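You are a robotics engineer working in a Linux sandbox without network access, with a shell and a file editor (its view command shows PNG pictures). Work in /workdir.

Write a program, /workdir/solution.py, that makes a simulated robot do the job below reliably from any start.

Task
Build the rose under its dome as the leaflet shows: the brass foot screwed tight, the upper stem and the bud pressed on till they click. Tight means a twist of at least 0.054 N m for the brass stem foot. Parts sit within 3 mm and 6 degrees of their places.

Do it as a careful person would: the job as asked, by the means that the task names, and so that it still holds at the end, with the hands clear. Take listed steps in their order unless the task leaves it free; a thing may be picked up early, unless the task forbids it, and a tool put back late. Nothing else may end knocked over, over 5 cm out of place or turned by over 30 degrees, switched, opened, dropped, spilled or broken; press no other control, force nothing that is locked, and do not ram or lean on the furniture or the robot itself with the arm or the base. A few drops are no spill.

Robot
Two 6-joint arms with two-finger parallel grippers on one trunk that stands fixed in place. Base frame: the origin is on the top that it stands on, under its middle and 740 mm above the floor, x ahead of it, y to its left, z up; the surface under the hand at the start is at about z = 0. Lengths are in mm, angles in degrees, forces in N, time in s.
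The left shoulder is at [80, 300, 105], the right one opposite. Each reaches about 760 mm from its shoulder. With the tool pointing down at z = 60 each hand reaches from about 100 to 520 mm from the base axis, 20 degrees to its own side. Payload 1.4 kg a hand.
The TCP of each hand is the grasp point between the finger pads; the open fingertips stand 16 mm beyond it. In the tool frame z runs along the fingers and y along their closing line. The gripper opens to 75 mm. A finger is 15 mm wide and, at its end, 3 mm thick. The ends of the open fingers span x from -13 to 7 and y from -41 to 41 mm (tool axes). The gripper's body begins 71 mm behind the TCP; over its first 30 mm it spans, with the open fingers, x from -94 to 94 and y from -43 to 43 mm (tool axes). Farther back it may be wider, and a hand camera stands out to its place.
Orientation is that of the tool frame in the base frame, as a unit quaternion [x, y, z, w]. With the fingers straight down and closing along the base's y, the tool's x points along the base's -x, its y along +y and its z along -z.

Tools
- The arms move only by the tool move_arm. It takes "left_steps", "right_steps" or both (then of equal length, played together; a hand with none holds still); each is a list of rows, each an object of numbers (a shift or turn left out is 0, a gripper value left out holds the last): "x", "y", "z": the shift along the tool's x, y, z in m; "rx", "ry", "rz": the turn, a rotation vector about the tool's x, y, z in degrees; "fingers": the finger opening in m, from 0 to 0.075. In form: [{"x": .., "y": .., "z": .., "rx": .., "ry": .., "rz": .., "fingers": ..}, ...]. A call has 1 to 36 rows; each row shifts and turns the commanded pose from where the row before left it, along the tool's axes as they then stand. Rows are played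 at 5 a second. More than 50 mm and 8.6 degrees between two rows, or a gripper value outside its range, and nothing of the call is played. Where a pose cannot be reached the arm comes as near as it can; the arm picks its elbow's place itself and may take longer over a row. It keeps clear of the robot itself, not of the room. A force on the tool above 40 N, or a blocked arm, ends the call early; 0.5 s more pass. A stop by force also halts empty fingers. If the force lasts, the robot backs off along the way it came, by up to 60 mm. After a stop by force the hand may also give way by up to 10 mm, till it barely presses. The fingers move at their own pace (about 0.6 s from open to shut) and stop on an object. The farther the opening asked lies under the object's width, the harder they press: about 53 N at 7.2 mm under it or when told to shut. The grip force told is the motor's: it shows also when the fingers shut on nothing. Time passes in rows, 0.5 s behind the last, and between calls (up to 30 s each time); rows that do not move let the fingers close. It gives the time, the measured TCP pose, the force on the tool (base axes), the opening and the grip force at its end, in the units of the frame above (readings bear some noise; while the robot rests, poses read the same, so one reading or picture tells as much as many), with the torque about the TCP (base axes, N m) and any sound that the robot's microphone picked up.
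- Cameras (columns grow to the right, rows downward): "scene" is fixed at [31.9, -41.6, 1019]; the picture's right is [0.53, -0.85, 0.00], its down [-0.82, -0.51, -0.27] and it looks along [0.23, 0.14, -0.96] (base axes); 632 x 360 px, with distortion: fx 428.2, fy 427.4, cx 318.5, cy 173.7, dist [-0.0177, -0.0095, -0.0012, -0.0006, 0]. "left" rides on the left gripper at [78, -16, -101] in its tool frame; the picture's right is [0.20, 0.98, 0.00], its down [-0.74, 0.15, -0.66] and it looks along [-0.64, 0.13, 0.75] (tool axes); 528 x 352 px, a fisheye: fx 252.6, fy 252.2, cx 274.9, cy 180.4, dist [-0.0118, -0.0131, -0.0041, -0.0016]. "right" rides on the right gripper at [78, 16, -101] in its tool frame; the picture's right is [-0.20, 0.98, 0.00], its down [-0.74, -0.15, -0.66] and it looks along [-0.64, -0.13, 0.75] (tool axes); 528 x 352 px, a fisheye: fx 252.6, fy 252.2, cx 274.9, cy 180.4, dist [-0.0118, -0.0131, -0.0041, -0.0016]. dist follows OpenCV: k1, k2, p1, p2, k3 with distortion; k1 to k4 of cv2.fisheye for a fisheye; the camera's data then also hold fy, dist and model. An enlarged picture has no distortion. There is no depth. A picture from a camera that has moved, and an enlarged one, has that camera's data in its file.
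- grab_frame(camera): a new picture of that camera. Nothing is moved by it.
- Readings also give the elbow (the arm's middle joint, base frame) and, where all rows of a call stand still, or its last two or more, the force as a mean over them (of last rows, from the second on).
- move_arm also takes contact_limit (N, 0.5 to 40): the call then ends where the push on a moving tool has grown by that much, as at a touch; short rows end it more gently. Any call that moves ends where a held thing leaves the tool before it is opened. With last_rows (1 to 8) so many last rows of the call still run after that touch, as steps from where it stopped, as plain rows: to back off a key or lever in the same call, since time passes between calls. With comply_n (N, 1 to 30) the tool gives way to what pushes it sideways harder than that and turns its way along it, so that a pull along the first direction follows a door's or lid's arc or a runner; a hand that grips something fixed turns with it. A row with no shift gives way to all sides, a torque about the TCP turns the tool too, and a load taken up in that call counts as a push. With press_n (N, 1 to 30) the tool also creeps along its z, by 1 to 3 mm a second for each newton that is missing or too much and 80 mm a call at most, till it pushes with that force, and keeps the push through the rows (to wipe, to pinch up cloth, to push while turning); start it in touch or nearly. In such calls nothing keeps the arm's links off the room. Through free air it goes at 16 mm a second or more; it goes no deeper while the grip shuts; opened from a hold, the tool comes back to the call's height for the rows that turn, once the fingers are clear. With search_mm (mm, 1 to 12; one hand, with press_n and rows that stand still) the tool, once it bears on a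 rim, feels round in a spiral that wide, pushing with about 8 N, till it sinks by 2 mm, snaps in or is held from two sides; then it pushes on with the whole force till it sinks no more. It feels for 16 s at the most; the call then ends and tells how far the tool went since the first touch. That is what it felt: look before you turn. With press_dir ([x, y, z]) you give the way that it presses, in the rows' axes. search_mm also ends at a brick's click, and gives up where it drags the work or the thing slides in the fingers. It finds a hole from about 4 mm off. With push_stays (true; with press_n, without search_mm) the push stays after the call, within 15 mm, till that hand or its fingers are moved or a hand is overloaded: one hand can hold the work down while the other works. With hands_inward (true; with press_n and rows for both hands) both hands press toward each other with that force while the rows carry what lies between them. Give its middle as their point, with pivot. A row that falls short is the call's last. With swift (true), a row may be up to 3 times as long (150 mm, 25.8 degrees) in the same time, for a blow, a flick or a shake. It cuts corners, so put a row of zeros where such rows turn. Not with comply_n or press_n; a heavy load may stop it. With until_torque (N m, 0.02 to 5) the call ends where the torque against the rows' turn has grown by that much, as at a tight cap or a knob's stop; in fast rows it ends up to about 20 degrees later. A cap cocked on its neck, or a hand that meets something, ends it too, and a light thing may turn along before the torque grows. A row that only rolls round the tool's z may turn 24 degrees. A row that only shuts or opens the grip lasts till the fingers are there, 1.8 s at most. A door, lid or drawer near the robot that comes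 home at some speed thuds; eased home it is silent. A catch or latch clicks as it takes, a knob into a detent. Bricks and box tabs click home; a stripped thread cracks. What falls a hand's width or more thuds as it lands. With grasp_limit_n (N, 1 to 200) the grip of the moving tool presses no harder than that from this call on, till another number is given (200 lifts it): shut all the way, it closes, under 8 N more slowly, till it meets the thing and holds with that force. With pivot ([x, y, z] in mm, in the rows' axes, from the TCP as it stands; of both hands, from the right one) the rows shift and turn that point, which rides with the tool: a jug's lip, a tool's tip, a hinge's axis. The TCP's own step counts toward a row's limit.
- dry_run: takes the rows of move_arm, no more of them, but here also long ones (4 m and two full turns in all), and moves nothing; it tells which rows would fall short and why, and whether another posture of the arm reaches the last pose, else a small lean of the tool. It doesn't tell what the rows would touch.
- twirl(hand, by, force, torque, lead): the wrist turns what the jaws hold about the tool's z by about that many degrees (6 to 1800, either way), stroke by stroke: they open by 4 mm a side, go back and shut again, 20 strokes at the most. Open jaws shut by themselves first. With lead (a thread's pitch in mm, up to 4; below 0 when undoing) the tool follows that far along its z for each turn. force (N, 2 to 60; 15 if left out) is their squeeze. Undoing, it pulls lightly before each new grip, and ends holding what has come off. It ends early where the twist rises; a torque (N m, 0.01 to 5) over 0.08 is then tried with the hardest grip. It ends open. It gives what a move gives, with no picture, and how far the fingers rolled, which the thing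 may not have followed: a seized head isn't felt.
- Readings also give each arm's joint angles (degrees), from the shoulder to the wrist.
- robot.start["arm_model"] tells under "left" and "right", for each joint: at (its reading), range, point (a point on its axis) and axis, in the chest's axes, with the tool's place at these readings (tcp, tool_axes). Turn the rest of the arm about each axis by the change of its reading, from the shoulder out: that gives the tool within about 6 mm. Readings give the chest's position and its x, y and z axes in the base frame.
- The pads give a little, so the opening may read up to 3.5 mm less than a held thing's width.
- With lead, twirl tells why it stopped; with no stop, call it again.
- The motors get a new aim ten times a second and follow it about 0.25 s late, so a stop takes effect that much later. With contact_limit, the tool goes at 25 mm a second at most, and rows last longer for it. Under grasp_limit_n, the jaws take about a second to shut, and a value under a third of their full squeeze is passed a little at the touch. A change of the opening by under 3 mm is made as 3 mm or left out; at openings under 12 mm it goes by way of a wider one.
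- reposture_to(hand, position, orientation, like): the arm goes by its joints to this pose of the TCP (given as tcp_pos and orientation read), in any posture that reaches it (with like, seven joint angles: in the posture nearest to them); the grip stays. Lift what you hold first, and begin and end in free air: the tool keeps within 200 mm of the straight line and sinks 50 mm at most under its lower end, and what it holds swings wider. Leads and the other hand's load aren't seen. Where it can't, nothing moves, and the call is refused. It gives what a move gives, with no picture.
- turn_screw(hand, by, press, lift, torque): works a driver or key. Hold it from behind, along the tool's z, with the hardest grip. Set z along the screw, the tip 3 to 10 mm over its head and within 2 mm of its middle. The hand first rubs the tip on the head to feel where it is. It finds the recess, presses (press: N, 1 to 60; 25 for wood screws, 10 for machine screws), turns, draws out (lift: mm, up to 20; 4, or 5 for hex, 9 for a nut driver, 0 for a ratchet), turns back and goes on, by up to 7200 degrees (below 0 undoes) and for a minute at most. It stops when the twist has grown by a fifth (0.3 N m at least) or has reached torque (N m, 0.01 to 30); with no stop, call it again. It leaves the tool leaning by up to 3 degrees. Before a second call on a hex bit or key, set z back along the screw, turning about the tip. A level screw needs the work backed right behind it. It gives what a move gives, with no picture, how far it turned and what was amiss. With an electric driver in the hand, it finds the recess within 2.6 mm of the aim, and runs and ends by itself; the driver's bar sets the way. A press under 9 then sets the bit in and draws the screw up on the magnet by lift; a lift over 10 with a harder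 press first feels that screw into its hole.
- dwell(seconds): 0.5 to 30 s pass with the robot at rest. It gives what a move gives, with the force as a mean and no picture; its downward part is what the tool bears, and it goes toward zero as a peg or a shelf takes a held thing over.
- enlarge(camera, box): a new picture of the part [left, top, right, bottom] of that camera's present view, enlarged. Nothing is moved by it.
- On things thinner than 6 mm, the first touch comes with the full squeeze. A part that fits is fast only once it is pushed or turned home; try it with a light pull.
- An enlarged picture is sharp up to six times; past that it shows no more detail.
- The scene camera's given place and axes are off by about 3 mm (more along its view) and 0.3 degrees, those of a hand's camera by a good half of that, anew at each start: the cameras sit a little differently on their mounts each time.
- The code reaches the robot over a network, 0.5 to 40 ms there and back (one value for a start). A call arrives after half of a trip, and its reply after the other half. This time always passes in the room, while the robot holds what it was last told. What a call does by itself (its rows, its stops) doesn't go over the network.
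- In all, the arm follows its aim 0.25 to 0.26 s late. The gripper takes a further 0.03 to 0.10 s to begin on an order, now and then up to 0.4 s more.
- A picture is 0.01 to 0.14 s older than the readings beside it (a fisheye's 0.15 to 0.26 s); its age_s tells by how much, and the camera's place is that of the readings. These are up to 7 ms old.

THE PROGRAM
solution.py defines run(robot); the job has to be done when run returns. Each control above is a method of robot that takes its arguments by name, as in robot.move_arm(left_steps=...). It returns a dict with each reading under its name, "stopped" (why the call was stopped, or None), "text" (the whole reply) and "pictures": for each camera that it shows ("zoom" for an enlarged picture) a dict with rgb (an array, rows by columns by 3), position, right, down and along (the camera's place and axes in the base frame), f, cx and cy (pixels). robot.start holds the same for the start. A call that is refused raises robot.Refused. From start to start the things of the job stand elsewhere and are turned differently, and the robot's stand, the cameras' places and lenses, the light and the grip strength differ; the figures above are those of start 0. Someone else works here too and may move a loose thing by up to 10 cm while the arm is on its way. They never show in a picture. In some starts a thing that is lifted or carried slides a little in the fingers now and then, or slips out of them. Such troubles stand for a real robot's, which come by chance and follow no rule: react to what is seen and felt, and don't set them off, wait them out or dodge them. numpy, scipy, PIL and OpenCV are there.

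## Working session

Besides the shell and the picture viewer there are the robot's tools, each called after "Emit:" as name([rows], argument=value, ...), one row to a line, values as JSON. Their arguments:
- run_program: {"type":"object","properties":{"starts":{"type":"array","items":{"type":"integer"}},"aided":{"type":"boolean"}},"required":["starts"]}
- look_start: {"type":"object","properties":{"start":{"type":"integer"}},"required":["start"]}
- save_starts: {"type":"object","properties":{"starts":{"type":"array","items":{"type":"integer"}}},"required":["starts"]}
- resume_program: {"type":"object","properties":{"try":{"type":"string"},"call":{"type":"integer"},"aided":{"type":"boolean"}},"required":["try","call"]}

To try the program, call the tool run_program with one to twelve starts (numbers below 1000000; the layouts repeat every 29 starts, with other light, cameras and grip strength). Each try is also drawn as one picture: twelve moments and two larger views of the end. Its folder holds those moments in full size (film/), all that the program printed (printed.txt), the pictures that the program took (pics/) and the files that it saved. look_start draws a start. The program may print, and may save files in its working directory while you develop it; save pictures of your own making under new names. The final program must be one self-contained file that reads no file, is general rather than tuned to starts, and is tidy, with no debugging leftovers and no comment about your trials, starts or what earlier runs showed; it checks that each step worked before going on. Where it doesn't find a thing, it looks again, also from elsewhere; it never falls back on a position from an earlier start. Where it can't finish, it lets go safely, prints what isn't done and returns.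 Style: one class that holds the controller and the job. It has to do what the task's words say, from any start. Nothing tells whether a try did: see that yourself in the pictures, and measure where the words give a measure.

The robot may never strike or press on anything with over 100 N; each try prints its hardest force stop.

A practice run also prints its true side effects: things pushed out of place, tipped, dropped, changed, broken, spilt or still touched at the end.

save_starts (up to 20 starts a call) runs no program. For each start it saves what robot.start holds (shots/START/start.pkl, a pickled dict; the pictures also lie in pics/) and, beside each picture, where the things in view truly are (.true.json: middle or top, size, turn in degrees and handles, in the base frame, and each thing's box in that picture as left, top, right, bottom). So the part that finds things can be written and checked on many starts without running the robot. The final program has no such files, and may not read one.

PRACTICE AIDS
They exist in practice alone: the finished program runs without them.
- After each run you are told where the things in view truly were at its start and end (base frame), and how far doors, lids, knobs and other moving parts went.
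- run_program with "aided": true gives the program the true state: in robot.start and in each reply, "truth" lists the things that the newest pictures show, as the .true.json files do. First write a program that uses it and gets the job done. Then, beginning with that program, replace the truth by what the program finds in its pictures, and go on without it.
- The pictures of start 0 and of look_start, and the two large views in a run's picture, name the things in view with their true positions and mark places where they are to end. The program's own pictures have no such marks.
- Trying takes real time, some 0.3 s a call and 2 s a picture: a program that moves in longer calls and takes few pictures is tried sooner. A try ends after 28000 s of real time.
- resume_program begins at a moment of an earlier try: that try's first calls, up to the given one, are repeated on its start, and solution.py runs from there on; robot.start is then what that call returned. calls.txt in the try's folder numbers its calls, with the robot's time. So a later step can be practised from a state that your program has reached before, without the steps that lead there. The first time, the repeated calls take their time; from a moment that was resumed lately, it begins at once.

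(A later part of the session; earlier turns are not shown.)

```bash
cd /workdir; cat src/a_geometry* src/b_parts* src/c_vision*
```

```text
"""Builds the rose under its dome with two soft arms, guided by their hand cameras.

Lengths are in mm, angles in degrees, forces in N; poses are 4 x 4 matrices in the base frame.
The arms calibrate themselves on the plinth. Every part is modelled as a solid of revolution
whose outline is fitted to enlarged pictures, on the table and again in the hand.
"""
import re
from contextlib import suppress
from itertools import product
from types import SimpleNamespace

import cv2
import numpy as np
from scipy.optimize import least_squares
from scipy.sparse.csgraph import dijkstra
from scipy.spatial.transform import Rotation

HANDS = ('left', 'right')
SIDE = {'left': -1, 'right': 1}
OTHER = {'left': 'right', 'right': 'left'}
UP = np.array([0., 0., 1.])
DOWNWARD = np.diag([-1., 1., -1.])

# The arm: joint ranges, and how each joint gives way.
LOWER = np.array([-120, -50, 28, -88, 14, -118.])
UPPER = np.array([120, 118, 158, 88, 166, 118.])
FRICTION = np.array([0.6, 0.6, 1.05, 1.3, 1., 0.8])
SCATTER = np.array([0.1, 0.25, 0.25, 0.14, 0.1, 0.12])
BACKLASH = np.array([0.19, 0.06, 0.06, 0.11, 0.1, 0.])
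STIFFNESS = np.array([80., 80., 80., 10., 10., 10.])
LEVERS = np.array([5.5, 6., 5.5, 4., 3., 1.6])
WRIST_TO_TCP = np.array([44., 0., 166.3])
TOOL_AT_ZERO = np.array([[0., 0., 1.], [0., 1., 0.], [-1., 0., 0.]])

# What the readings don't tell, as usual values and spreads: joint offsets, shift and turn of the camera,
# bending of shoulder, elbow and wrist under weight, shift and lean of the arm's base.
USUAL_ERRORS = np.r_[0.15, 0.3, np.zeros(10), 0.035, 0.04, 0.17, -0.3, 0, -0.4, 0, -0.77]
ERROR_SPREAD = np.r_[0.35, 0.25, 0.25, [2.5] * 3, [0.4] * 3, [0.2] * 3, 0.02, 0.05, 0.15, [1.] * 3, 0.18, 0.25]

# High postures from which a hand's camera overlooks the table.
HOME = np.array([0, -22, 80, 80, 90, -55.])
LOOKOUTS = np.array([(15, -10, 85, 83, 115, -90), (60, -20, 90, 83, 115, -90), (45, -20, 90, 83, 90, 0),
                     (20, -10, 85, 83, 75, 90)], float)

# A finger, slice by slice from its tip: z, x of its back, x of its front, thickness.
FINGER = np.array([(16, -5, 7, 3), (4, -14, 7, 6), (-9, -24, 7, 10), (-20, -33, 7, 13), (-30, -42, 7, 17),
                   (-43, -58, 7, 22), (-51, -77, 7, 26), (-60, -94, 7, 29), (-75, -94, 7, 29)], float)


def unit(v):
    v = np.asarray(v, float)
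    return v / (np.linalg.norm(v, axis=-1, keepdims=True) + 1e-12)


def norm(v):
    return np.linalg.norm(v, axis=-1)


def turn(axis, angle):
    """Rotation matrices about the x, y or z axis (0, 1, 2)."""
    a = np.radians(angle)
    i, j = (axis + 1) % 3, (axis + 2) % 3
    R = np.zeros(np.shape(a) + (3, 3))
    R[..., axis, axis] = 1
    R[..., i, i] = R[..., j, j] = np.cos(a)
    R[..., j, i] = np.sin(a)
    R[..., i, j] = -np.sin(a)
    return R


def rotation(vector):
    return Rotation.from_rotvec(vector, degrees=True).as_matrix()


def rotvec(R):
    return Rotation.from_matrix(R).as_rotvec(degrees=True)


def angle_between(a, b):
    return np.degrees(np.arccos(np.clip((unit(a) * unit(b)).sum(-1), -1, 1)))


def tilt_of(T):
    return angle_between(T[..., :3, 2], UP)


def heading_of(v):
    return np.degrees(np.arctan2(v[..., 1], v[..., 0]))


def swing(a, b):
    """The smallest rotation that takes direction a to direction b."""
    return rotation(unit(np.cross(a, b)) * angle_between(a, b))


def pose(R=None, p=(0, 0, 0)):
    R, p = np.eye(3) if R is None else np.asarray(R), np.asarray(p, float)
    T = np.zeros(np.broadcast_shapes(R.shape[:-2], p.shape[:-1]) + (4, 4))
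    T[..., :3, :3], T[..., :3, 3], T[..., 3, 3] = R, p, 1
    return T


def inverse(T):
    return np.linalg.inv(T)


def apply(T, points):
    return np.asarray(points, float) @ np.swapaxes(T[..., :3, :3], -1, -2) + (
        T[..., None, :3, 3] if np.ndim(points) > 1 else T[..., :3, 3])


def shifted(T, by):
    return pose(None, by) @ T


def backed(T, by):
    """Tool poses drawn back along their fingers."""
    return T @ pose(None, -by * UP)


def ring(radius, height=0., count=48):
    """Corners of a level circle; the last is the first again."""
    return radius * turn(2, np.linspace(0, 360, count + 1))[:, :, 0] + height * UP


def grid(*values):
    """All combinations of the values, one flat array for each."""
    return [g.ravel() for g in np.meshgrid(*[np.asarray(v, float) for v in values], indexing='ij')]


def arm_base(hand):
    return np.array([60., -300. * SIDE[hand], 105.])


def chain(hand, q):
    """Tool pose for joint angles q, with shoulder, elbow, forearm end, wrist and wrist motor."""
    q, side = np.moveaxis(np.asarray(q, float), -1, 0), SIDE[hand]
    R = turn(2, side * q[0])
    shoulder = arm_base(hand) + R @ [20., 0, 0]
    R = R @ turn(1, q[1])
    elbow = shoulder + R @ [0, 0, 264.]
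    R = R @ turn(1, q[2] - 90)
    forearm = elbow + R @ [245., 0, 60]
    R = R @ turn(1, q[3])
    wrist = forearm + R @ [74.1, 0, 0]
    motor = wrist + R @ [0, 0, 62.]
    R = R @ turn(2, -side * (q[4] - 90)) @ turn(0, side * q[5]) @ TOOL_AT_ZERO
    return pose(R, wrist + R @ WRIST_TO_TCP), (shoulder, elbow, forearm, wrist, motor)


def forward(hand, q):
    return chain(hand, q)[0]


def solve_joints(hand, T):
    """Joint angles for tool poses; NaN where the arm is too short."""
    side, R = SIDE[hand], T[..., :3, :3]
    w = T[..., :3, 3] - R @ WRIST_TO_TCP - arm_base(hand)
    heading = heading_of(w)
    M = turn(2, -heading) @ R @ TOOL_AT_ZERO.T
    yaw = np.degrees(np.arcsin(np.clip(M[..., 1, 0], -1, 1)))
    pitch = np.arctan2(-M[..., 2, 0], M[..., 0, 0])
    pitch = np.where(pitch < -2.1, pitch + 2 * np.pi, pitch)
    roll = np.degrees(np.arctan2(-M[..., 1, 2], M[..., 1, 1]))
    u = np.hypot(w[..., 0], w[..., 1]) - 20 - 74.1 * np.cos(pitch)
    v = w[..., 2] + 74.1 * np.sin(pitch)
    length = np.hypot(245, 60)
    c = (u * u + v * v - 264 ** 2 - length ** 2) / (2 * 264 * length)
    bend = np.arccos(np.where(abs(c) < 0.98, c, np.nan))
    lift = np.degrees(np.arctan2(u, v) - np.arctan2(length * np.sin(bend), 264 + length * c))
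    elbow = np.degrees(bend + np.arctan2(60, 245))
    wrist = np.degrees(pitch) - (lift + elbow - 90)
    return np.stack([side * heading, lift, elbow, wrist, 90 - side * yaw, side * roll], -1)


def jacobian(hand, q):
    """Shift (mm) and turn (degrees) of the tool for one degree of each joint."""
    T, U = forward(hand, q), forward(hand, q + 0.01 * np.eye(6))
    return np.c_[U[:, :3, 3] - T[:3, 3], rotvec(U[:, :3, :3] @ T[:3, :3].T)].T / 0.01


def weight_torques(hand, q):
    """Roughly what the arm's own weight puts on shoulder, elbow and wrist (N m)."""
    T, (shoulder, elbow, forearm, wrist, _) = chain(hand, q)
    out = unit((shoulder - arm_base(hand)))
    masses = [(1.4, (shoulder + elbow) / 2), (1., (elbow + forearm) / 2), (1.4, wrist + 35 * T[..., :3, 2])]
    return np.stack([sum(m * ((p - joint) * out).sum(-1) for m, p in masses[k:]) * 0.00981
                     for k, joint in enumerate((shoulder, elbow, forearm))], -1)


def lag_terms(hand, q, directions):
    """What a joint's lag behind its command depends on: its direction, and the weight it bears."""
    load = weight_torques(hand, q) @ np.eye(6)[1:4]
    return np.stack([directions, directions * abs(load), load, np.ones(6)], -1)


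def yielding(hand, q, force, point):
    """How far the commands must lead the joints for a point of the tool to push with a force."""
    J = jacobian(hand, q)
    lever = forward(hand, q)[:3, :3] @ point
    torques = np.degrees(J[:3].T @ force) / 1000 + J[3:].T @ np.cross(lever, force) / 1000
    return np.degrees(torques / STIFFNESS)


def finger_points(opening):
    """Points on both fingers in the tool frame: [finger, slice, point, xyz]."""
    z, back, front, thick = FINGER.T
    xs = [(front, 0), (front, 1), ((front + back) / 2, 0), ((front + back) / 2, 1), (back, 0), (back, 0.7)]
    return np.array([np.stack([np.c_[x, s * (opening / 2 + k * thick), z] for x, k in xs], 1) for s in (-1, 1)])


def hand_spheres(hand, opening):
    """Centres and radii of points and spheres that cover the hand, in the tool frame."""
    fingers = finger_points(opening).reshape(-1, 3)
    body = [(x, y, -82, 14) for x in (-82, -44, -6) for y in (-36, 0, 36)]
    body += [(-44, 0, -115, 32), (-44, 0, -145, 32), (15, 0, -118, 9), (40, 8 * SIDE[hand], -116, 9),
             (62, 12 * SIDE[hand], -114, 9), (86, 17 * SIDE[hand], -110, 21)]
    spheres = np.r_[np.c_[fingers, np.zeros(len(fingers))], body]
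    return spheres[:, :3], spheres[:, 3]


def arm_spheres(hand, q, opening):
    """Centres and radii of spheres that cover the hand and the arm, and how many are the hand's."""
    T, (shoulder, elbow, forearm, wrist, motor) = chain(hand, q)
    local, radii = hand_spheres(hand, opening)
    links = [(wrist, 36), (motor, 40), (forearm, 42)]
    links += [(forearm + (elbow - forearm) * t, 45) for t in (0.2, 0.4, 0.6, 0.8, 1)]
    links += [(elbow + (shoulder - elbow) * t, 42) for t in (0.2, 0.4, 0.6, 0.8, 1)]
    centres = np.concatenate([apply(T, local), np.stack([p for p, _ in links], -2)], -2)
    return centres, np.r_[radii, [r for _, r in links]], len(local)


def sphere_gap(a, a_radii, b, b_radii):
    """The least gap between two sets of spheres."""
    squares = (a * a).sum(-1)[..., None] - 2 * a @ np.swapaxes(b, -1, -2) + (b * b).sum(-1)[..., None, :]
    return (np.sqrt(np.maximum(squares, 0)) - a_radii[:, None] - b_radii).min((-1, -2))


def box_distance(points, T, half):
    d = abs((points - T[:3, 3]) @ T[:3, :3]) - half
    return norm(np.maximum(d, 0)) + np.minimum(d.max(-1), 0)


def cylinder_distance(points, T, radius, bottom, top):
    v = points - T[:3, 3]
    height = v @ T[:3, 2]
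    out = np.sqrt(np.maximum((v * v).sum(-1) - height ** 2, 0)) - radius
    up = np.maximum(bottom - height, height - top)
    return np.hypot(np.maximum(out, 0), np.maximum(up, 0)) + np.minimum(np.maximum(out, up), 0)


def between(A, B, fractions):
    """Poses on the straight line from A to B."""
    t = np.asarray(fractions, float)[:, None]
    return pose(rotation(t * rotvec(B[:3, :3] @ A[:3, :3].T)) @ A[:3, :3], A[:3, 3] + t * (B[:3, 3] - A[:3, 3]))


def subdivide(corners, step):
    """Joint angles along a polygon, at most step degrees apart."""
    pieces = [np.linspace(a, b, 2 + int(abs(b - a).max() / step))[1:] for a, b in zip(corners, corners[1:])]
    return np.concatenate([corners[:1]] + pieces)


def eased(count):
    """Fractions of a way that begins and ends gently."""
    t = np.arange(1, count + 1) / count
    return t - np.sin(2 * np.pi * t) / 7


AREA = ((60., 590.), (-520., 600.))
CELL = 2.
BOARD_TOP = 9.
BOARD_HALF = np.array([135., 310., BOARD_TOP])
BOARD_PEGS = np.array([(60, 235), (40, 136), (-60, -226)], float)
LEAFLET_HALF = np.array([40., 220., 160.])
GREEN, RED, BRASS = 1, 2, 3
ABOVE_DOME = 200.
ABOVE_PARTS = 60.
STANDOFF = 32.
LIFT = 42.
AMPLE = 14.
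NIP = 0.11
SPINS = np.arange(0, 360, 10.)


def solid(profile, regular=999, wires=(), **details):
    """A solid of revolution: (radius, height) from the middle of its foot to its top, and further edges.

    Above the height called regular its outline is too ragged to be fitted."""
    profile = np.array(profile, float)
    return SimpleNamespace(profile=profile, radius=profile[:, 0].max(), middle=profile[:, 1].max() / 2,
                           regular=regular, wires=wires, **details)


def painted(profile, paints, **details):
    """A solid with convex patches of colour: paints gives each colour from a height on."""
    shape = solid(profile, **details)
    bands = [(a, b) for a, b in zip(shape.profile, shape.profile[1:]) if b[1] > a[1]]
    patches = [np.r_[ring(*a, 12), ring(*b, 12)] for a, b in bands] + [np.resize(w, (26, 3)) for w in shape.wires]
    shape.patches = np.array(patches)
    shape.paints = [[colour for start, colour in paints if start <= p[:, 2].min()][-1] for p in patches]
    return shape


def hold(height, depth, width, opening, force, release=None):
    """A way to grip: height on the part, depth along the fingers, width there, opening before, force, and after."""
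    return SimpleNamespace(height=height, depth=depth, width=width, opening=opening, force=force,
                           release=release or opening)


SOCKET = [(0, 8), (2.8, 8), (2.8, 1.9), (4.7, 0), (7, 0), (7, 10.5)]
BLADE_EDGE = np.array([(8.2, 4.2, 5.3), (11.6, 7.6, 7.5), (15.5, 10.5, 9.5), (20.3, 12.3, 11.3), (25.2, 12.3, 12.1),
                       (30, 10.9, 12.4), (33.9, 8.4, 12.6), (37.3, 5, 12.2), (40.3, 0, 11)])
BLADE = np.r_[BLADE_EDGE, BLADE_EDGE[-2::-1] * [1, -1, 1]]

# hull: cylinders (radius, bottom, top) round the part. seat: its height on the plinth. entry: how far above its
# seat it meets what it goes on. stop: how far above its seat it is lowered. rests: the tilts at which it may lie.
# grip and tilts: how it is held for mounting. below and above: how it is passed from hand to hand.
PARTS = {
    'plinth': solid([
        (0, 0.5), (61.2, 0.5), (62.65, 2), (62.65, 9.8), (62.15, 11.4), (60.85, 12.9), (58.9, 14), (56.3, 14.7),
        (53.4, 15), (47.75, 15), (47.75, 19.9), (45.15, 23.1), (7.35, 23.1), (7.35, 35), (6.4, 36), (2.8, 36),
        (2.8, 43.4), (1.8, 45), (0, 45)], title='plinth', hull=[(63, 0, 15), (48, 15, 23), (8, 23, 45)], seat=0),
    'moss': painted(
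        [(8.4, 0), (27.5, 0), (29, 4), (27.6, 9), (21.4, 11.8), (8.4, 12), (8.4, 0)], [(0, GREEN)],
        title='moss ring', hull=[(29, 0, 12)], seat=23.1, entry=22, stop=0.8, weight=0.1, rests=(0, 180),
        grip=hold(6, 13, 56, 72, 6), tilts=(0, 6, 12), below=hold(6, 13, 56, 72, 6), above=hold(6, 13, 56, 72, 6)),
    'foot': painted([
        (0, 8), (3.2, 8), (3.2, 2), (4.6, 0), (9.7, 0), (9.7, 15.5), (8.9, 15.5), (6, 19.1), (3.5, 19.1), (3.5, 33.1),
        (6.1, 35.1), (6.1, 36.2), (3.3, 36.2), (3.3, 46.7), (2.2, 46.7), (2.2, 53.2), (1, 56.1), (0, 56.1)],
        [(0, BRASS), (19, GREEN)], title='brass foot', hull=[(10, 0, 19), (6, 19, 37), (3.5, 37, 56)], seat=36,
        entry=9, stop=4.8, weight=0.3, rests=(0, 98), grip=hold(9, 12.3, 18, 32, 25), tilts=(0, 6, 12),
        below=hold(7.5, 12.3, 18, 32, 20), above=hold(42.5, 12, 6, 22, 25)),
    'leaf': painted(
        [(3.7, 0), (7.4, 0), (7.4, 9.4), (6.9, 10.1), (3.7, 10.1), (3.7, 0)], [(0, GREEN)], title='leaf trio',
        wires=[BLADE @ turn(2, a) for a in (0, 120, 240)], hull=[(7.5, 0, 10), (41, 4, 13)], seat=72.2, entry=20,
        stop=5, weight=0.05, rests=(0, 25, 180), grip=hold(8.5, 13.5, 13.6, 21, 15, 19), tilts=(0, 6, 12),
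        below=hold(1.5, 14, 13.6, 21, 15), above=hold(8.5, 13.5, 13.6, 21, 15, 19)),
    'stem': painted(SOCKET + [
        (6.4, 11.1), (3.6, 11.1), (3.6, 15.1), (8.5, 19.1), (8.5, 28.3), (3.4, 28.3), (3.4, 34.8), (2.3, 34.8),
        (2.3, 41.1), (1.3, 43.6), (0, 43.6)], [(0, GREEN)], title='upper stem', hull=[(8.5, 0, 28), (3.5, 28, 44)],
        seat=82.7, entry=9.5, stop=2, weight=0.05, rests=(0, 86, 112), grip=hold(23.5, 12.3, 16, 32, 30),
        tilts=(6, 0, 12, 18, 24), below=hold(4.5, 12.3, 13, 28, 20), above=hold(24.5, 12.3, 16, 32, 20)),
< truncated lines 344-476 >

def sample(image, pixels, outside=0):
    pixels = np.clip(pixels, -9999, 9999).astype(np.float32)
    return cv2.remap(image, pixels[..., 0], pixels[..., 1], cv2.INTER_LINEAR, borderValue=outside)


def visible(view, pixels):
    return sample(view.free, pixels[None])[0] > 0.99 if len(pixels) else np.zeros(0, bool)


def cover(view, points, rim=2):
    """Marks what the hull of the points hides in the picture."""
    ahead = (points - view.pose[:3, 3]) @ view.pose[:3, 2] > 5
    if ahead.sum() > 2:
        hull = cv2.convexHull(np.clip(project(view, points[ahead]), -9999, 9999).astype(np.int32))
        cv2.fillConvexPoly(view.free, hull, 0)
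        cv2.polylines(view.free, [hull], True, 0, 2 * rim + 1)


def mask_fingers(view, tool, opening, within=np.inf):
    for finger in apply(tool, finger_points(opening)):
        for k in range(len(finger) - 1):
            if norm(finger[k] - view.pose[:3, 3]).min() < within:
                cover(view, finger[k:k + 2].reshape(-1, 3), 2 + int(view.f / 120))


def mask_part(view, name, T):
    for radius, bottom, top in PARTS[name].hull:
        cover(view, apply(T, np.r_[ring(radius + 1, bottom, 16), ring(radius + 1, top, 16)]))


def outline(view, shape, T, spacing):
    """The edges of a shape at pose T: points, their pixels, outward directions there, is-silhouette."""
    eye = apply(inverse(T), view.pose[:3, 3])
    step = spacing * norm(eye - [0, 0, shape.middle]) / view.f
    edges = [strung(corners, step) for corners in shape.wires]
    if shape.profile is not None:
        round_edges = contour(shape.profile, eye, step)
        edges.append([a[round_edges[0][:, 2] <= shape.regular] for a in round_edges])
    points, tangents, normals, rim = map(np.concatenate, zip(*edges))
    points, tangents, normals = apply(T, points), tangents @ T[:3, :3].T, normals @ T[:3, :3].T
    pixels = project(view, points)
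    across = unit(project(view, points + 0.05 * tangents) - pixels)[:, ::-1] * [1, -1]
    across *= np.where(((project(view, points + 0.05 * normals) - pixels) * across).sum(1) < 0, -1, 1)[:, None]
    return points, pixels, across, rim


def edge_maps(image, free, blur=1.5):
    """How clearly each pixel lies on an edge, for eight directions."""
    gx, gy = cv2.Sobel(image, cv2.CV_32F, 1, 0) / 8, cv2.Sobel(image, cv2.CV_32F, 0, 1) / 8
    xx, xy, yy = [(a * b).sum(2) for a, b in ((gx, gx), (gx, gy), (gy, gy))]
    maps = []
    for a in np.arange(8) * np.pi / 8:
        c, s = np.cos(a), np.sin(a)
        share = (c * c * xx + 2 * c * s * xy + s * s * yy) / (xx + yy + 0.01)
        maps.append(cv2.GaussianBlur((share ** 4).astype(np.float32), (0, 0), blur))
    maps = np.array(maps)
    return (maps - maps.mean()) * (free > 0.99)


def edge_votes(maps, pixels, across, reach):
    """Mean edge strength under an outline for every second shift within reach."""
    direction = np.round(np.arctan2(across[:, 1], across[:, 0]) * 8 / np.pi).astype(int) % 8
    votes = np.zeros((reach + 1, reach + 1), np.float32)
    for (u, v), k in zip(np.round(pixels).astype(int) - reach, direction):
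        i, j = max(0, (1 - v) // 2), max(0, (1 - u) // 2)
        if i <= reach and j <= reach:
            patch = maps[k, v + 2 * i:v + 2 * reach + 1:2, u + 2 * j:u + 2 * reach + 1:2]
            votes[i:i + patch.shape[0], j:j + patch.shape[1]] += patch
    return votes / max(len(pixels), 1)


def search(view, shape, guesses, reach, keep):
    """Shifts each guessed pose across the picture; gives the poses that lie best on edges."""
    if view.edges is None:
        view.edges = edge_maps(view.image, view.free)
    found = []
    for T in guesses:
        depth = (apply(T, [0, 0, shape.middle]) - view.pose[:3, 3]) @ view.pose[:3, 2]
        span = int(np.clip(reach * view.f / depth, 2, 160))
        _, pixels, across, _ = outline(view, shape, T, 5)
        votes = edge_votes(view.edges, pixels, across, span)
        v, u = np.nonzero(votes == cv2.dilate(votes, np.ones((5, 5))))
        for k in np.argsort(-votes[v, u])[:keep]:
            by = np.array([2 * u[k] - span, 2 * v[k] - span]) * depth / view.f
            found.append((votes[v[k], u[k]], shifted(T, view.pose[:3, :2] @ by)))
    return [T for _, T in sorted(found, key=lambda item: -item[0])[:keep]]


def edges_near(image, pixels, across, reach):
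    """Offsets and strengths of the edges met on a short line across each outline point."""
    steps = np.arange(-reach - 1, reach + 1.01, 0.5)
    lines = pixels[:, None] + steps[:, None] * across[:, None]
    aside = (across[:, ::-1] * [-1, 1])[:, None]
    values = sum(sample(image, lines + k * aside) for k in (-1.5, 0, 1.5)) / 3
    slope = norm(values[:, 2:] - values[:, :-2])
    a, b, c = slope[:, :-2], slope[:, 1:-1], slope[:, 2:]
    offsets = steps[2:-2] + np.clip(0.25 * (a - c) / np.minimum(a - 2 * b + c, -1e-9), -0.5, 0.5)
    return offsets, np.where((b >= a) & (b > c), b * b / (b * b + 0.25 ** 2), 0)


def refine(views, shape, T, prior, spread, widths=(5, 3, 2, 1.2, 0.8, 0.8)):
    """Pulls the outline onto the edges of the pictures, held by a prior pose and its covariance.

    Gives the pose, the share of the outline that found an edge, and the share that is in view."""
    centre, firmness = np.array([0, 0, shape.middle]), inverse(spread)
    for width in widths:
        middle, parts = apply(T, centre), []
        for view in views:
            points, pixels, across, _ = outline(view, shape, T, 3)
            seen = visible(view, pixels)
            if seen.sum() >= 12:
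                points, pixels, across = points[seen], pixels[seen], across[seen]
                slope = np.stack([((project(view, points + 0.01 * e) - pixels) * across).sum(1) / 0.01
                                  for e in np.eye(3)], 1)
                parts.append((np.c_[slope, np.radians(np.cross(points - middle, slope))],
                              *edges_near(view.image, pixels, across, int(2.5 * width + 2))))
        if not parts:
            return SimpleNamespace(pose=T, quality=0, shown=0)
        J, offsets, strengths = map(np.concatenate, zip(*parts))
        pull = firmness @ np.r_[apply(prior, centre) - middle, rotvec(prior[:3, :3] @ T[:3, :3].T)]
        x = np.zeros(6)
        for _ in range(5):
            match = strengths * np.exp(-0.5 * ((offsets - (J @ x)[:, None]) / width) ** 2)
            total = match.sum(1)
            weight = total / (total + 0.15) * np.minimum(total, 1) / (1.5 * max(width, 1)) ** 2
            H = J.T @ (J * weight[:, None]) + firmness
            x = np.linalg.solve(H, J.T @ (weight * (match * offsets).sum(1) / (total + 1e-9)) + pull)
        R = rotation(x[3:]) @ T[:3, :3]
        T = pose(R, middle + x[:3] - R @ centre)
    return SimpleNamespace(pose=T, quality=match.max(1).mean(), shown=seen.mean())


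def covariance(across, along, tilt, spin=1., R=np.eye(3)):
    """Spread of a pose: shifts across and along the z of the frame R, turns off and about it."""
    A = np.kron(np.eye(2), R) * [across, across, along, tilt, tilt, spin]
    return A @ A.T


def locate(view, shape, guesses, spread, reach, prior=None, keep=3):
    """The best fit of a shape within reach of the guessed poses."""
    fits = [refine([view], shape, T, T if prior is None else prior, spread)
            for T in search(view, shape, guesses, reach, keep)]
    return max(fits, key=lambda fit: fit.quality)


def colours(image, free=1.):
    """How surely each pixel is green, red and brass."""
    level = np.log(image ** 2 + 6)
    a, b = level[..., 1] - level[..., 0], level[..., 1] - level[..., 2]

    def above(value, softness):
        return np.clip(0.5 + value / softness, 0, 1)

    return np.array([above(a + 0.02, 0.1) * above(a + b - 0.48, 0.3), above(-a - 0.75, 0.3) * above(0.35 - b, 0.2),
                     above(-a - 0.06, 0.1) * above(b + 0.6 * a - 0.48, 0.2)]) * (free > 0.99)


def silhouette(view, shape, T):
    """The colours that a part at pose T would show, in a picture a quarter the size."""
    drawn, points = np.zeros(view.free[2::4, 2::4].shape, np.uint8), apply(T, shape.patches)
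    pixels = np.clip(4 * project(view, points) - 8, -99999, 99999).astype(np.int32)
    for k in np.argsort(-norm(points.mean(1) - view.pose[:3, 3])):
        cv2.fillConvexPoly(drawn, cv2.convexHull(pixels[k]), shape.paints[k], shift=4)
    return drawn


def read_colours(view, known):
    """Notes the picture's colours, a quarter the size; -1 where it is masked or shows one of the known parts."""
    sure = colours(view.image[2::4, 2::4])
    view.paints = np.where(view.free[2::4, 2::4] > 0.99, (sure.argmax(0) + 1) * (sure.max(0) > 0.5), -1)
    for name, T in known.items():
        if name in LOOSE:
            drawn = cv2.dilate(silhouette(view, PARTS[name], T), np.ones((7, 7)))
            view.paints[(drawn > 0) & (drawn == view.paints)] = -1


def likeness(views, shape, T):
    """How well a part's silhouette matches the colours in and round it, and the shift that would centre it."""
    scores, A, b = [], 0.02 * np.eye(3), np.zeros(3)
    for view in views:
        ray = apply(T, [0, 0, shape.middle]) - view.pose[:3, 3]
        scale = max(ray @ view.pose[:3, 2], 20) / view.f * 4
        drawn = silhouette(view, shape, T)
        near = cv2.dilate(drawn, np.ones((1 + 2 * int(8 / scale),) * 2)) > 0
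        mine, seen = drawn * (view.paints >= 0), view.paints * (near & (view.paints > 0))
        counts = np.bincount((4 * mine + seen).ravel(), minlength=16).reshape(4, 4)
        same, either = np.diag(counts)[1:], (counts.sum(0) + counts.sum(1) - np.diag(counts))[1:]
        scores.append((same / (either + 12)) @ either ** 0.7 / ((either ** 0.7).sum() + 1e-9))
        if mine.any() and seen.any():
            shift = view.pose[:3, 1::-1] @ (np.argwhere(seen).mean(0) - np.argwhere(mine).mean(0)) * scale
            across = np.eye(3) - np.outer(unit(ray), unit(ray))
            A, b = A + across, b + across @ shift
    return np.mean(scores), np.linalg.solve(A, b)


def centred(views, shape, T):
    """Draws a silhouette onto the colours near it; gives the likeness and the pose."""
    for _ in range(3):
        T = shifted(T, likeness(views, shape, T)[1])
    return likeness(views, shape, T)[0], T


def nestled(views, shape, T, reach=1.):
    """Shifts and turns a silhouette step by step as long as its likeness grows."""
    best, centre = likeness(views, shape, T)[0], pose(None, [0, 0, shape.middle])
    for size in reach * np.array([1, 1, 0.5, 0.5, 0.25, 0.25]):
        for step in np.r_[np.eye(6), -np.eye(6)] * [3, 3, 3, 12, 12, 12] * size:
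            moved = shifted(T @ centre @ pose(rotation(step[3:])) @ inverse(centre), step[:3])
            score = likeness(views, shape, moved)[0]
            if score > best + 0.002:
                best, T = score, moved
    return best, T


def judged(views, name, fit):
    """A fit with its likeness and a score of both edges and colours."""
    fit.name, fit.likeness = name, likeness(views, PARTS[name], fit.pose)[0]
    fit.score = fit.likeness + 0.7 * fit.quality
    return fit


def fit_part(view, name, T, spread, reach):
    """The best fit of a part near the pose T, or None if the picture doesn't show it there."""
    shape = PARTS[name]
    if name not in LOOSE:
        fit = locate(view, shape, [T], spread, reach, T)
        return fit if fit.quality > 0.4 else None
    guesses = search(view, shape, [T], reach, 2) + [centred([view], shape, T)[1]]
    fits = [judged([view], name, refine([view], shape, guess, T, spread)) for guess in guesses]
    if max(fit.quality for fit in fits) < 0.45:
        guess = nestled([view], shape, guesses[-1], 0.6)[1]
        fits.append(judged([view], name, refine([view], shape, guess, guess, spread)))
    fit = max(fits, key=lambda fit: fit.score)
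    return fit if fit.quality > 0.5 or (fit.score > 0.73 and fit.quality > 0.22) else None


def identify(views, names, place):
    """The fit of whichever of these parts lies at a place, in whatever pose."""
    rough = [(*centred(views, PARTS[name], T), name) for name in names for T in rest_poses(name, place)]
    rough.sort(key=lambda item: -item[0])
    level = [item for item in rough[3:] if item[2] == rough[0][2] and tilt_of(item[1]) < 1]
    fits = []
    for _, T, name in rough[:3] + level[:1]:
        shape = PARTS[name]
        for guess in (T, nestled(views, shape, T)[1], *search(views[0], shape, [T], 5, 1)):
            fit = refine(views, shape, guess, guess, covariance(3, 3, 4, 5), (8, 5, 3, 2, 1.5, 1.2))
            fits.append(judged(views, name, fit))
    return max(fits, key=lambda fit: fit.score + 0.04 * (tilt_of(fit.pose) < 8))


def map_points(height):
    x, y = np.meshgrid(np.arange(*AREA[0], CELL), np.arange(*AREA[1], CELL))
    return np.dstack([x, y, np.full(x.shape, height)])


def top_view(view, height):
    """The picture as a map of the level plane at that height (rows along y, columns along x), and its free part."""
    pixels = project(view, map_points(height))
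    return sample(view.image, pixels), cv2.erode(sample(view.free, pixels), np.ones((3, 3)))


def fused(views, height, paint):
    """The mean of the maps that paint makes of the pictures' top views; near and steep views count most."""
    total, seen = 0, 0.01
    for view in views:
        image, free = top_view(view, height)
        ray = view.pose[:3, 3] - map_points(height)
        weight = (free > 0.99) * (300 * np.maximum(ray[..., 2], 0) / norm(ray) ** 2) ** 2
        total, seen = total + paint(image, free) * weight, seen + weight
    return (total / seen).astype(np.float32)


def map_peaks(score, count, gap):
    """Places (x, y) and heights of the highest peaks of a map, at least gap apart."""
    score, places = score.astype(np.float32), []
    for _ in range(count):
        v, u = np.unravel_index(score.argmax(), score.shape)
        places.append((np.array([AREA[0][0] + CELL * u, AREA[1][0] + CELL * v]), score[v, u]))
        cv2.circle(score, (int(u), int(v)), int(gap / CELL), -1e9, -1)
    return places


def outline_votes(maps, corners):
    """Mean edge strength under a flat polygon, for each cell of the map as its origin."""
    points, tangents = strung(corners, 7)[:2]
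    steps = np.round(points[:, :2] / CELL).astype(int)
    pad, (rows, columns) = abs(steps).max(), maps.shape[1:]
    padded = np.pad(maps, ((0, 0), (pad, pad), (pad, pad)))
    return sum(padded[round(a / 22.5) % 8, v:v + rows, u:u + columns]
               for (u, v), a in zip(steps + pad, heading_of(tangents) + 90)) / len(steps)


def best_placing(maps, corners, yaws, allowed=1):
    """The level pose at which a polygon lies best on the edges of a map, and how well."""
    found = [(*map_peaks(outline_votes(maps, corners @ turn(2, yaw).T) * allowed, 1, 0)[0], yaw) for yaw in yaws]
    place, strength, yaw = max(found, key=lambda item: item[1])
    return pose(turn(2, yaw), [*place, 0]), strength
```

```bash
cd /workdir; sed -n 70,150p src/b_parts.py; sed -n 1,62p src/c_vision.py
```

```text
        stop=5, weight=0.05, rests=(0, 25, 180), grip=hold(8.5, 13.5, 13.6, 21, 15, 19), tilts=(0, 6, 12),
        below=hold(1.5, 14, 13.6, 21, 15), above=hold(8.5, 13.5, 13.6, 21, 15, 19)),
    'stem': painted(SOCKET + [
        (6.4, 11.1), (3.6, 11.1), (3.6, 15.1), (8.5, 19.1), (8.5, 28.3), (3.4, 28.3), (3.4, 34.8), (2.3, 34.8),
        (2.3, 41.1), (1.3, 43.6), (0, 43.6)], [(0, GREEN)], title='upper stem', hull=[(8.5, 0, 28), (3.5, 28, 44)],
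        seat=82.7, entry=9.5, stop=2, weight=0.05, rests=(0, 86, 112), grip=hold(23.5, 12.3, 16, 32, 30),
        tilts=(6, 0, 12, 18, 24), below=hold(4.5, 12.3, 13, 28, 20), above=hold(24.5, 12.3, 16, 32, 20)),
    'cup': painted([
        (3.8, 0), (9, 0), (13, 1.3), (16.8, 3), (19.5, 4.8), (22, 7), (24.6, 9.8), (26.9, 13), (28.8, 16.4),
        (33.5, 27), (26, 27), (22, 17.1), (7, 2.9), (7, 5.8), (3.8, 5.8), (3.8, 0)], [(0, RED)], regular=17,
        title='petal cup', hull=[(18, 0, 6), (29, 6, 26)], seat=110.5, entry=16, stop=0.8, weight=0.1,
        rests=(0, 30, 180), grip=hold(25, 6, 58, 75, 6), tilts=(0, 6, 12, 18, 24, 30),
        below=hold(20, 12, 58, 75, 6), above=hold(25, 6, 58, 75, 6)),
    'bud': painted(
        SOCKET + [(12.6, 13), (16, 17), (18.1, 22), (19.25, 28), (18.3, 34.8), (12.8, 41), (0, 41)],
        [(0, GREEN), (10, RED)], regular=30, title='bud', hull=[(7, 0, 11), (19, 11, 41)], seat=117.5, entry=9,
        stop=2, weight=0.15, rests=(0, 64, 180), grip=hold(29.5, 12, 36.5, 50, 30), tilts=(18, 12, 24, 30, 36),
        below=hold(4.5, 12.3, 13, 28, 25), above=hold(29.5, 12, 36.5, 50, 20)),
    'dome': solid([
        (49.5, 0), (51.8, 0), (51.8, 4.8), (51.4, 4.8), (51.4, 114), (49.7, 124.4), (44.6, 133.9), (36.4, 142.1),
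        (25.7, 148.4), (15.9, 151.8), (10.9, 152.9), (5.9, 157), (5.9, 162), (12, 166), (12, 176), (6.5, 180.4),
        (0, 181)], title='dome', hull=[(53, 0, 134), (38, 134, 154), (12, 154, 181)], seat=15, entry=156, stop=1.2,
        weight=1., grip=hold(171, 6, 22.5, 44, 200), tilts=(45, 37, 53, 61, 69), below=None),
}
LOOSE = ('moss', 'foot', 'leaf', 'stem', 'cup', 'bud')
ORDER = (*LOOSE, 'dome')
CLICKING = ('stem', 'bud')

# The outer and the back edge of a finger that is wide open.
FINGER_EDGES = ([(6.07, 53.18, -31.45), (5.9, 45.13, -11.86), (5.56, 40.7, 14), (5.68, 40, 15.85), (5.69, 38.7, 15.85)],
                [(-19.72, 37.68, -0.34), (-44.52, 39.36, -27.66)])
FINGERS = SimpleNamespace(profile=None, middle=0,
                          wires=[np.array(edge) * [1, side, 1] for edge in FINGER_EDGES for side in (1, -1)])


def leaflet_pose(edge):
    """The pose of a box behind the leaflet's face, from the pose of its lower edge."""
    return edge @ pose(turn(1, 26.8)) @ pose(None, [LEAFLET_HALF[0], 0, LEAFLET_HALF[2] - 15])


def grasp_pose(grip, tilt, spin):
    """The tool in a part's frame; a positive tilt lowers the camera beside the part."""
    R = turn(2, spin) @ turn(1, -np.asarray(tilt, float)) @ DOWNWARD
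    return pose(R, grip.height * UP - R @ [1, 0, grip.depth])


def hull_points(name, gap=30.):
    """Points on a part's hull."""
    return np.concatenate([ring(radius, h, 8)[1:] for radius, bottom, top in PARTS[name].hull
                           for h in np.linspace(bottom, top, 2 + int((top - bottom) / gap))])


def assembly(names):
    """The plinth with these parts on it, as one solid."""
    pieces = [PARTS[name].profile + [0, PARTS[name].seat] for name in ['plinth', *names]]
    a, b = np.concatenate([p[:-1] for p in pieces]), np.concatenate([p[1:] for p in pieces])
    levels = np.unique(a[:, 1].round(3))
    heights = (levels[:, None] + [-1e-3, 1e-3]).ravel()
    t = (heights[:, None] - a[:, 1]) / (b[:, 1] - a[:, 1] + 1e-9)
    radii = np.where((t >= 0) & (t <= 1), a[:, 0] + t * (b[:, 0] - a[:, 0]), 0).max(1)
    outer = np.c_[radii, np.repeat(levels, 2)].astype(np.float32)
    return solid(cv2.approxPolyDP(outer, 0.08, False)[:, 0])


def rest_poses(name, place):
    """Poses in which a part may lie with its middle over a place on the floor."""
    shape, poses = PARTS[name], []
    for tilt in shape.rests:
        yaw, spin = grid(np.arange(0, 360, 20 + 40 * bool(shape.wires)) if tilt % 180 else [0],
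                         np.arange(0, 120, 20) if shape.wires else [0])
        R = turn(2, yaw) @ turn(1, tilt) @ turn(2, spin)
        lowest = (R[0] @ shape.patches.reshape(-1, 3).T)[2].min()
        poses += list(pose(R, place - R[..., 2] * shape.middle * [1, 1, 0] - lowest * UP))
    return poses


def contour(profile, eye, step):
    """Edges of a solid of revolution that show from the eye: points, tangents, normals, is-silhouette."""
    profile = np.asarray(profile, float)
    d = np.diff(profile, axis=0)
    normal = unit(np.c_[d[:, 1], -d[:, 0]])
    distance, heading, rows = np.hypot(eye[0], eye[1]) + 1e-9, np.arctan2(eye[1], eye[0]), []
    for i, ((r, h), (nr, nz)) in enumerate(zip(profile, normal)):
        grazing = (r - nz * (eye[2] - h) / nr) / distance if abs(nr) > 1e-6 else 2
        if abs(grazing) < 1:
            n = max(1, round(norm(d[i]) / step))
            side = profile[i] + np.outer((np.arange(n) + 0.5) / n, d[i])
            for a in (np.arccos(grazing), -np.arccos(grazing)):
                rows.append(np.c_[side, np.tile([a, -nz, nr, 0, nr, nz, 1], (n, 1))])
        if i and r > 0:
            n = max(8, int(2 * np.pi * r / step))
            a = (np.arange(n) + 0.5) * 2 * np.pi / n
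            before, after = [m[0] * (distance * np.cos(a) - r) + m[1] * (eye[2] - h) > 0 for m in normal[i - 1:i + 1]]
            rim = (before != after) & (d[i - 1, 0] * d[i, 1] > d[i - 1, 1] * d[i, 0])
            crease = before & after & (normal[i - 1] @ normal[i] < 0.9)
            mean = unit(normal[i - 1] + normal[i])
            rows.append(np.c_[np.tile([r, h], (n, 1)), a, np.tile([0, 0, 1, *mean], (n, 1)), rim][rim | crease])
    r, h, a, tr, tz, ta, nr, nz, rim = np.concatenate(rows).T
    c, s = np.cos(a + heading), np.sin(a + heading)
    points = np.c_[r * c, r * s, h]
    seen = ~hidden(profile, points, eye)
    tangents, normals = np.c_[tr * c - ta * s, tr * s + ta * c, tz], np.c_[nr * c, nr * s, nz]
    return points[seen], tangents[seen], normals[seen], rim[seen] > 0


def strung(corners, step):
    """Edges along a polygon, in the same form."""
    corners = np.asarray(corners, float)
    ends = np.r_[0, np.cumsum(norm(np.diff(corners, axis=0)))]
    count = 1 + int(ends[-1] / step)
    at = (np.arange(count) + 0.5) * ends[-1] / count
    k = np.searchsorted(ends, at) - 1
    tangents = unit(corners[k + 1] - corners[k])
    return corners[k] + (at - ends[k])[:, None] * tangents, tangents, np.cross(tangents, UP), np.ones(count, bool)


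def hidden(profile, points, eye):
    """Which points the solid of revolution hides from the eye."""
    profile = np.asarray(profile, float)
    span = max(np.ptp(profile[:, 1]), 2 * profile[:, 0].max())
    along = points[:, None] + unit(eye - points)[:, None] * (span * np.linspace(0.08, 1, 40) ** 2)[:, None]
    r, h = np.hypot(along[..., 0], along[..., 1]), along[..., 2]
    inside = np.zeros(r.shape, bool)
    for (r0, h0), (r1, h1) in zip(profile, profile[1:]):
        if h0 != h1:
            t = (h - h0) / (h1 - h0)
            inside ^= (t >= 0) & (t < 1) & (r < r0 + t * (r1 - r0) - 0.05 * np.sign(h1 - h0))
    return inside.any(1)


def project(view, points):
    """Pixels of points of the base frame, in a pinhole or a fisheye picture."""
    X = (points - view.pose[:3, 3]) @ view.pose[:3, :3]
    if view.dist is None:
        scale = 1 / np.maximum(X[..., 2], 1)
    else:
```

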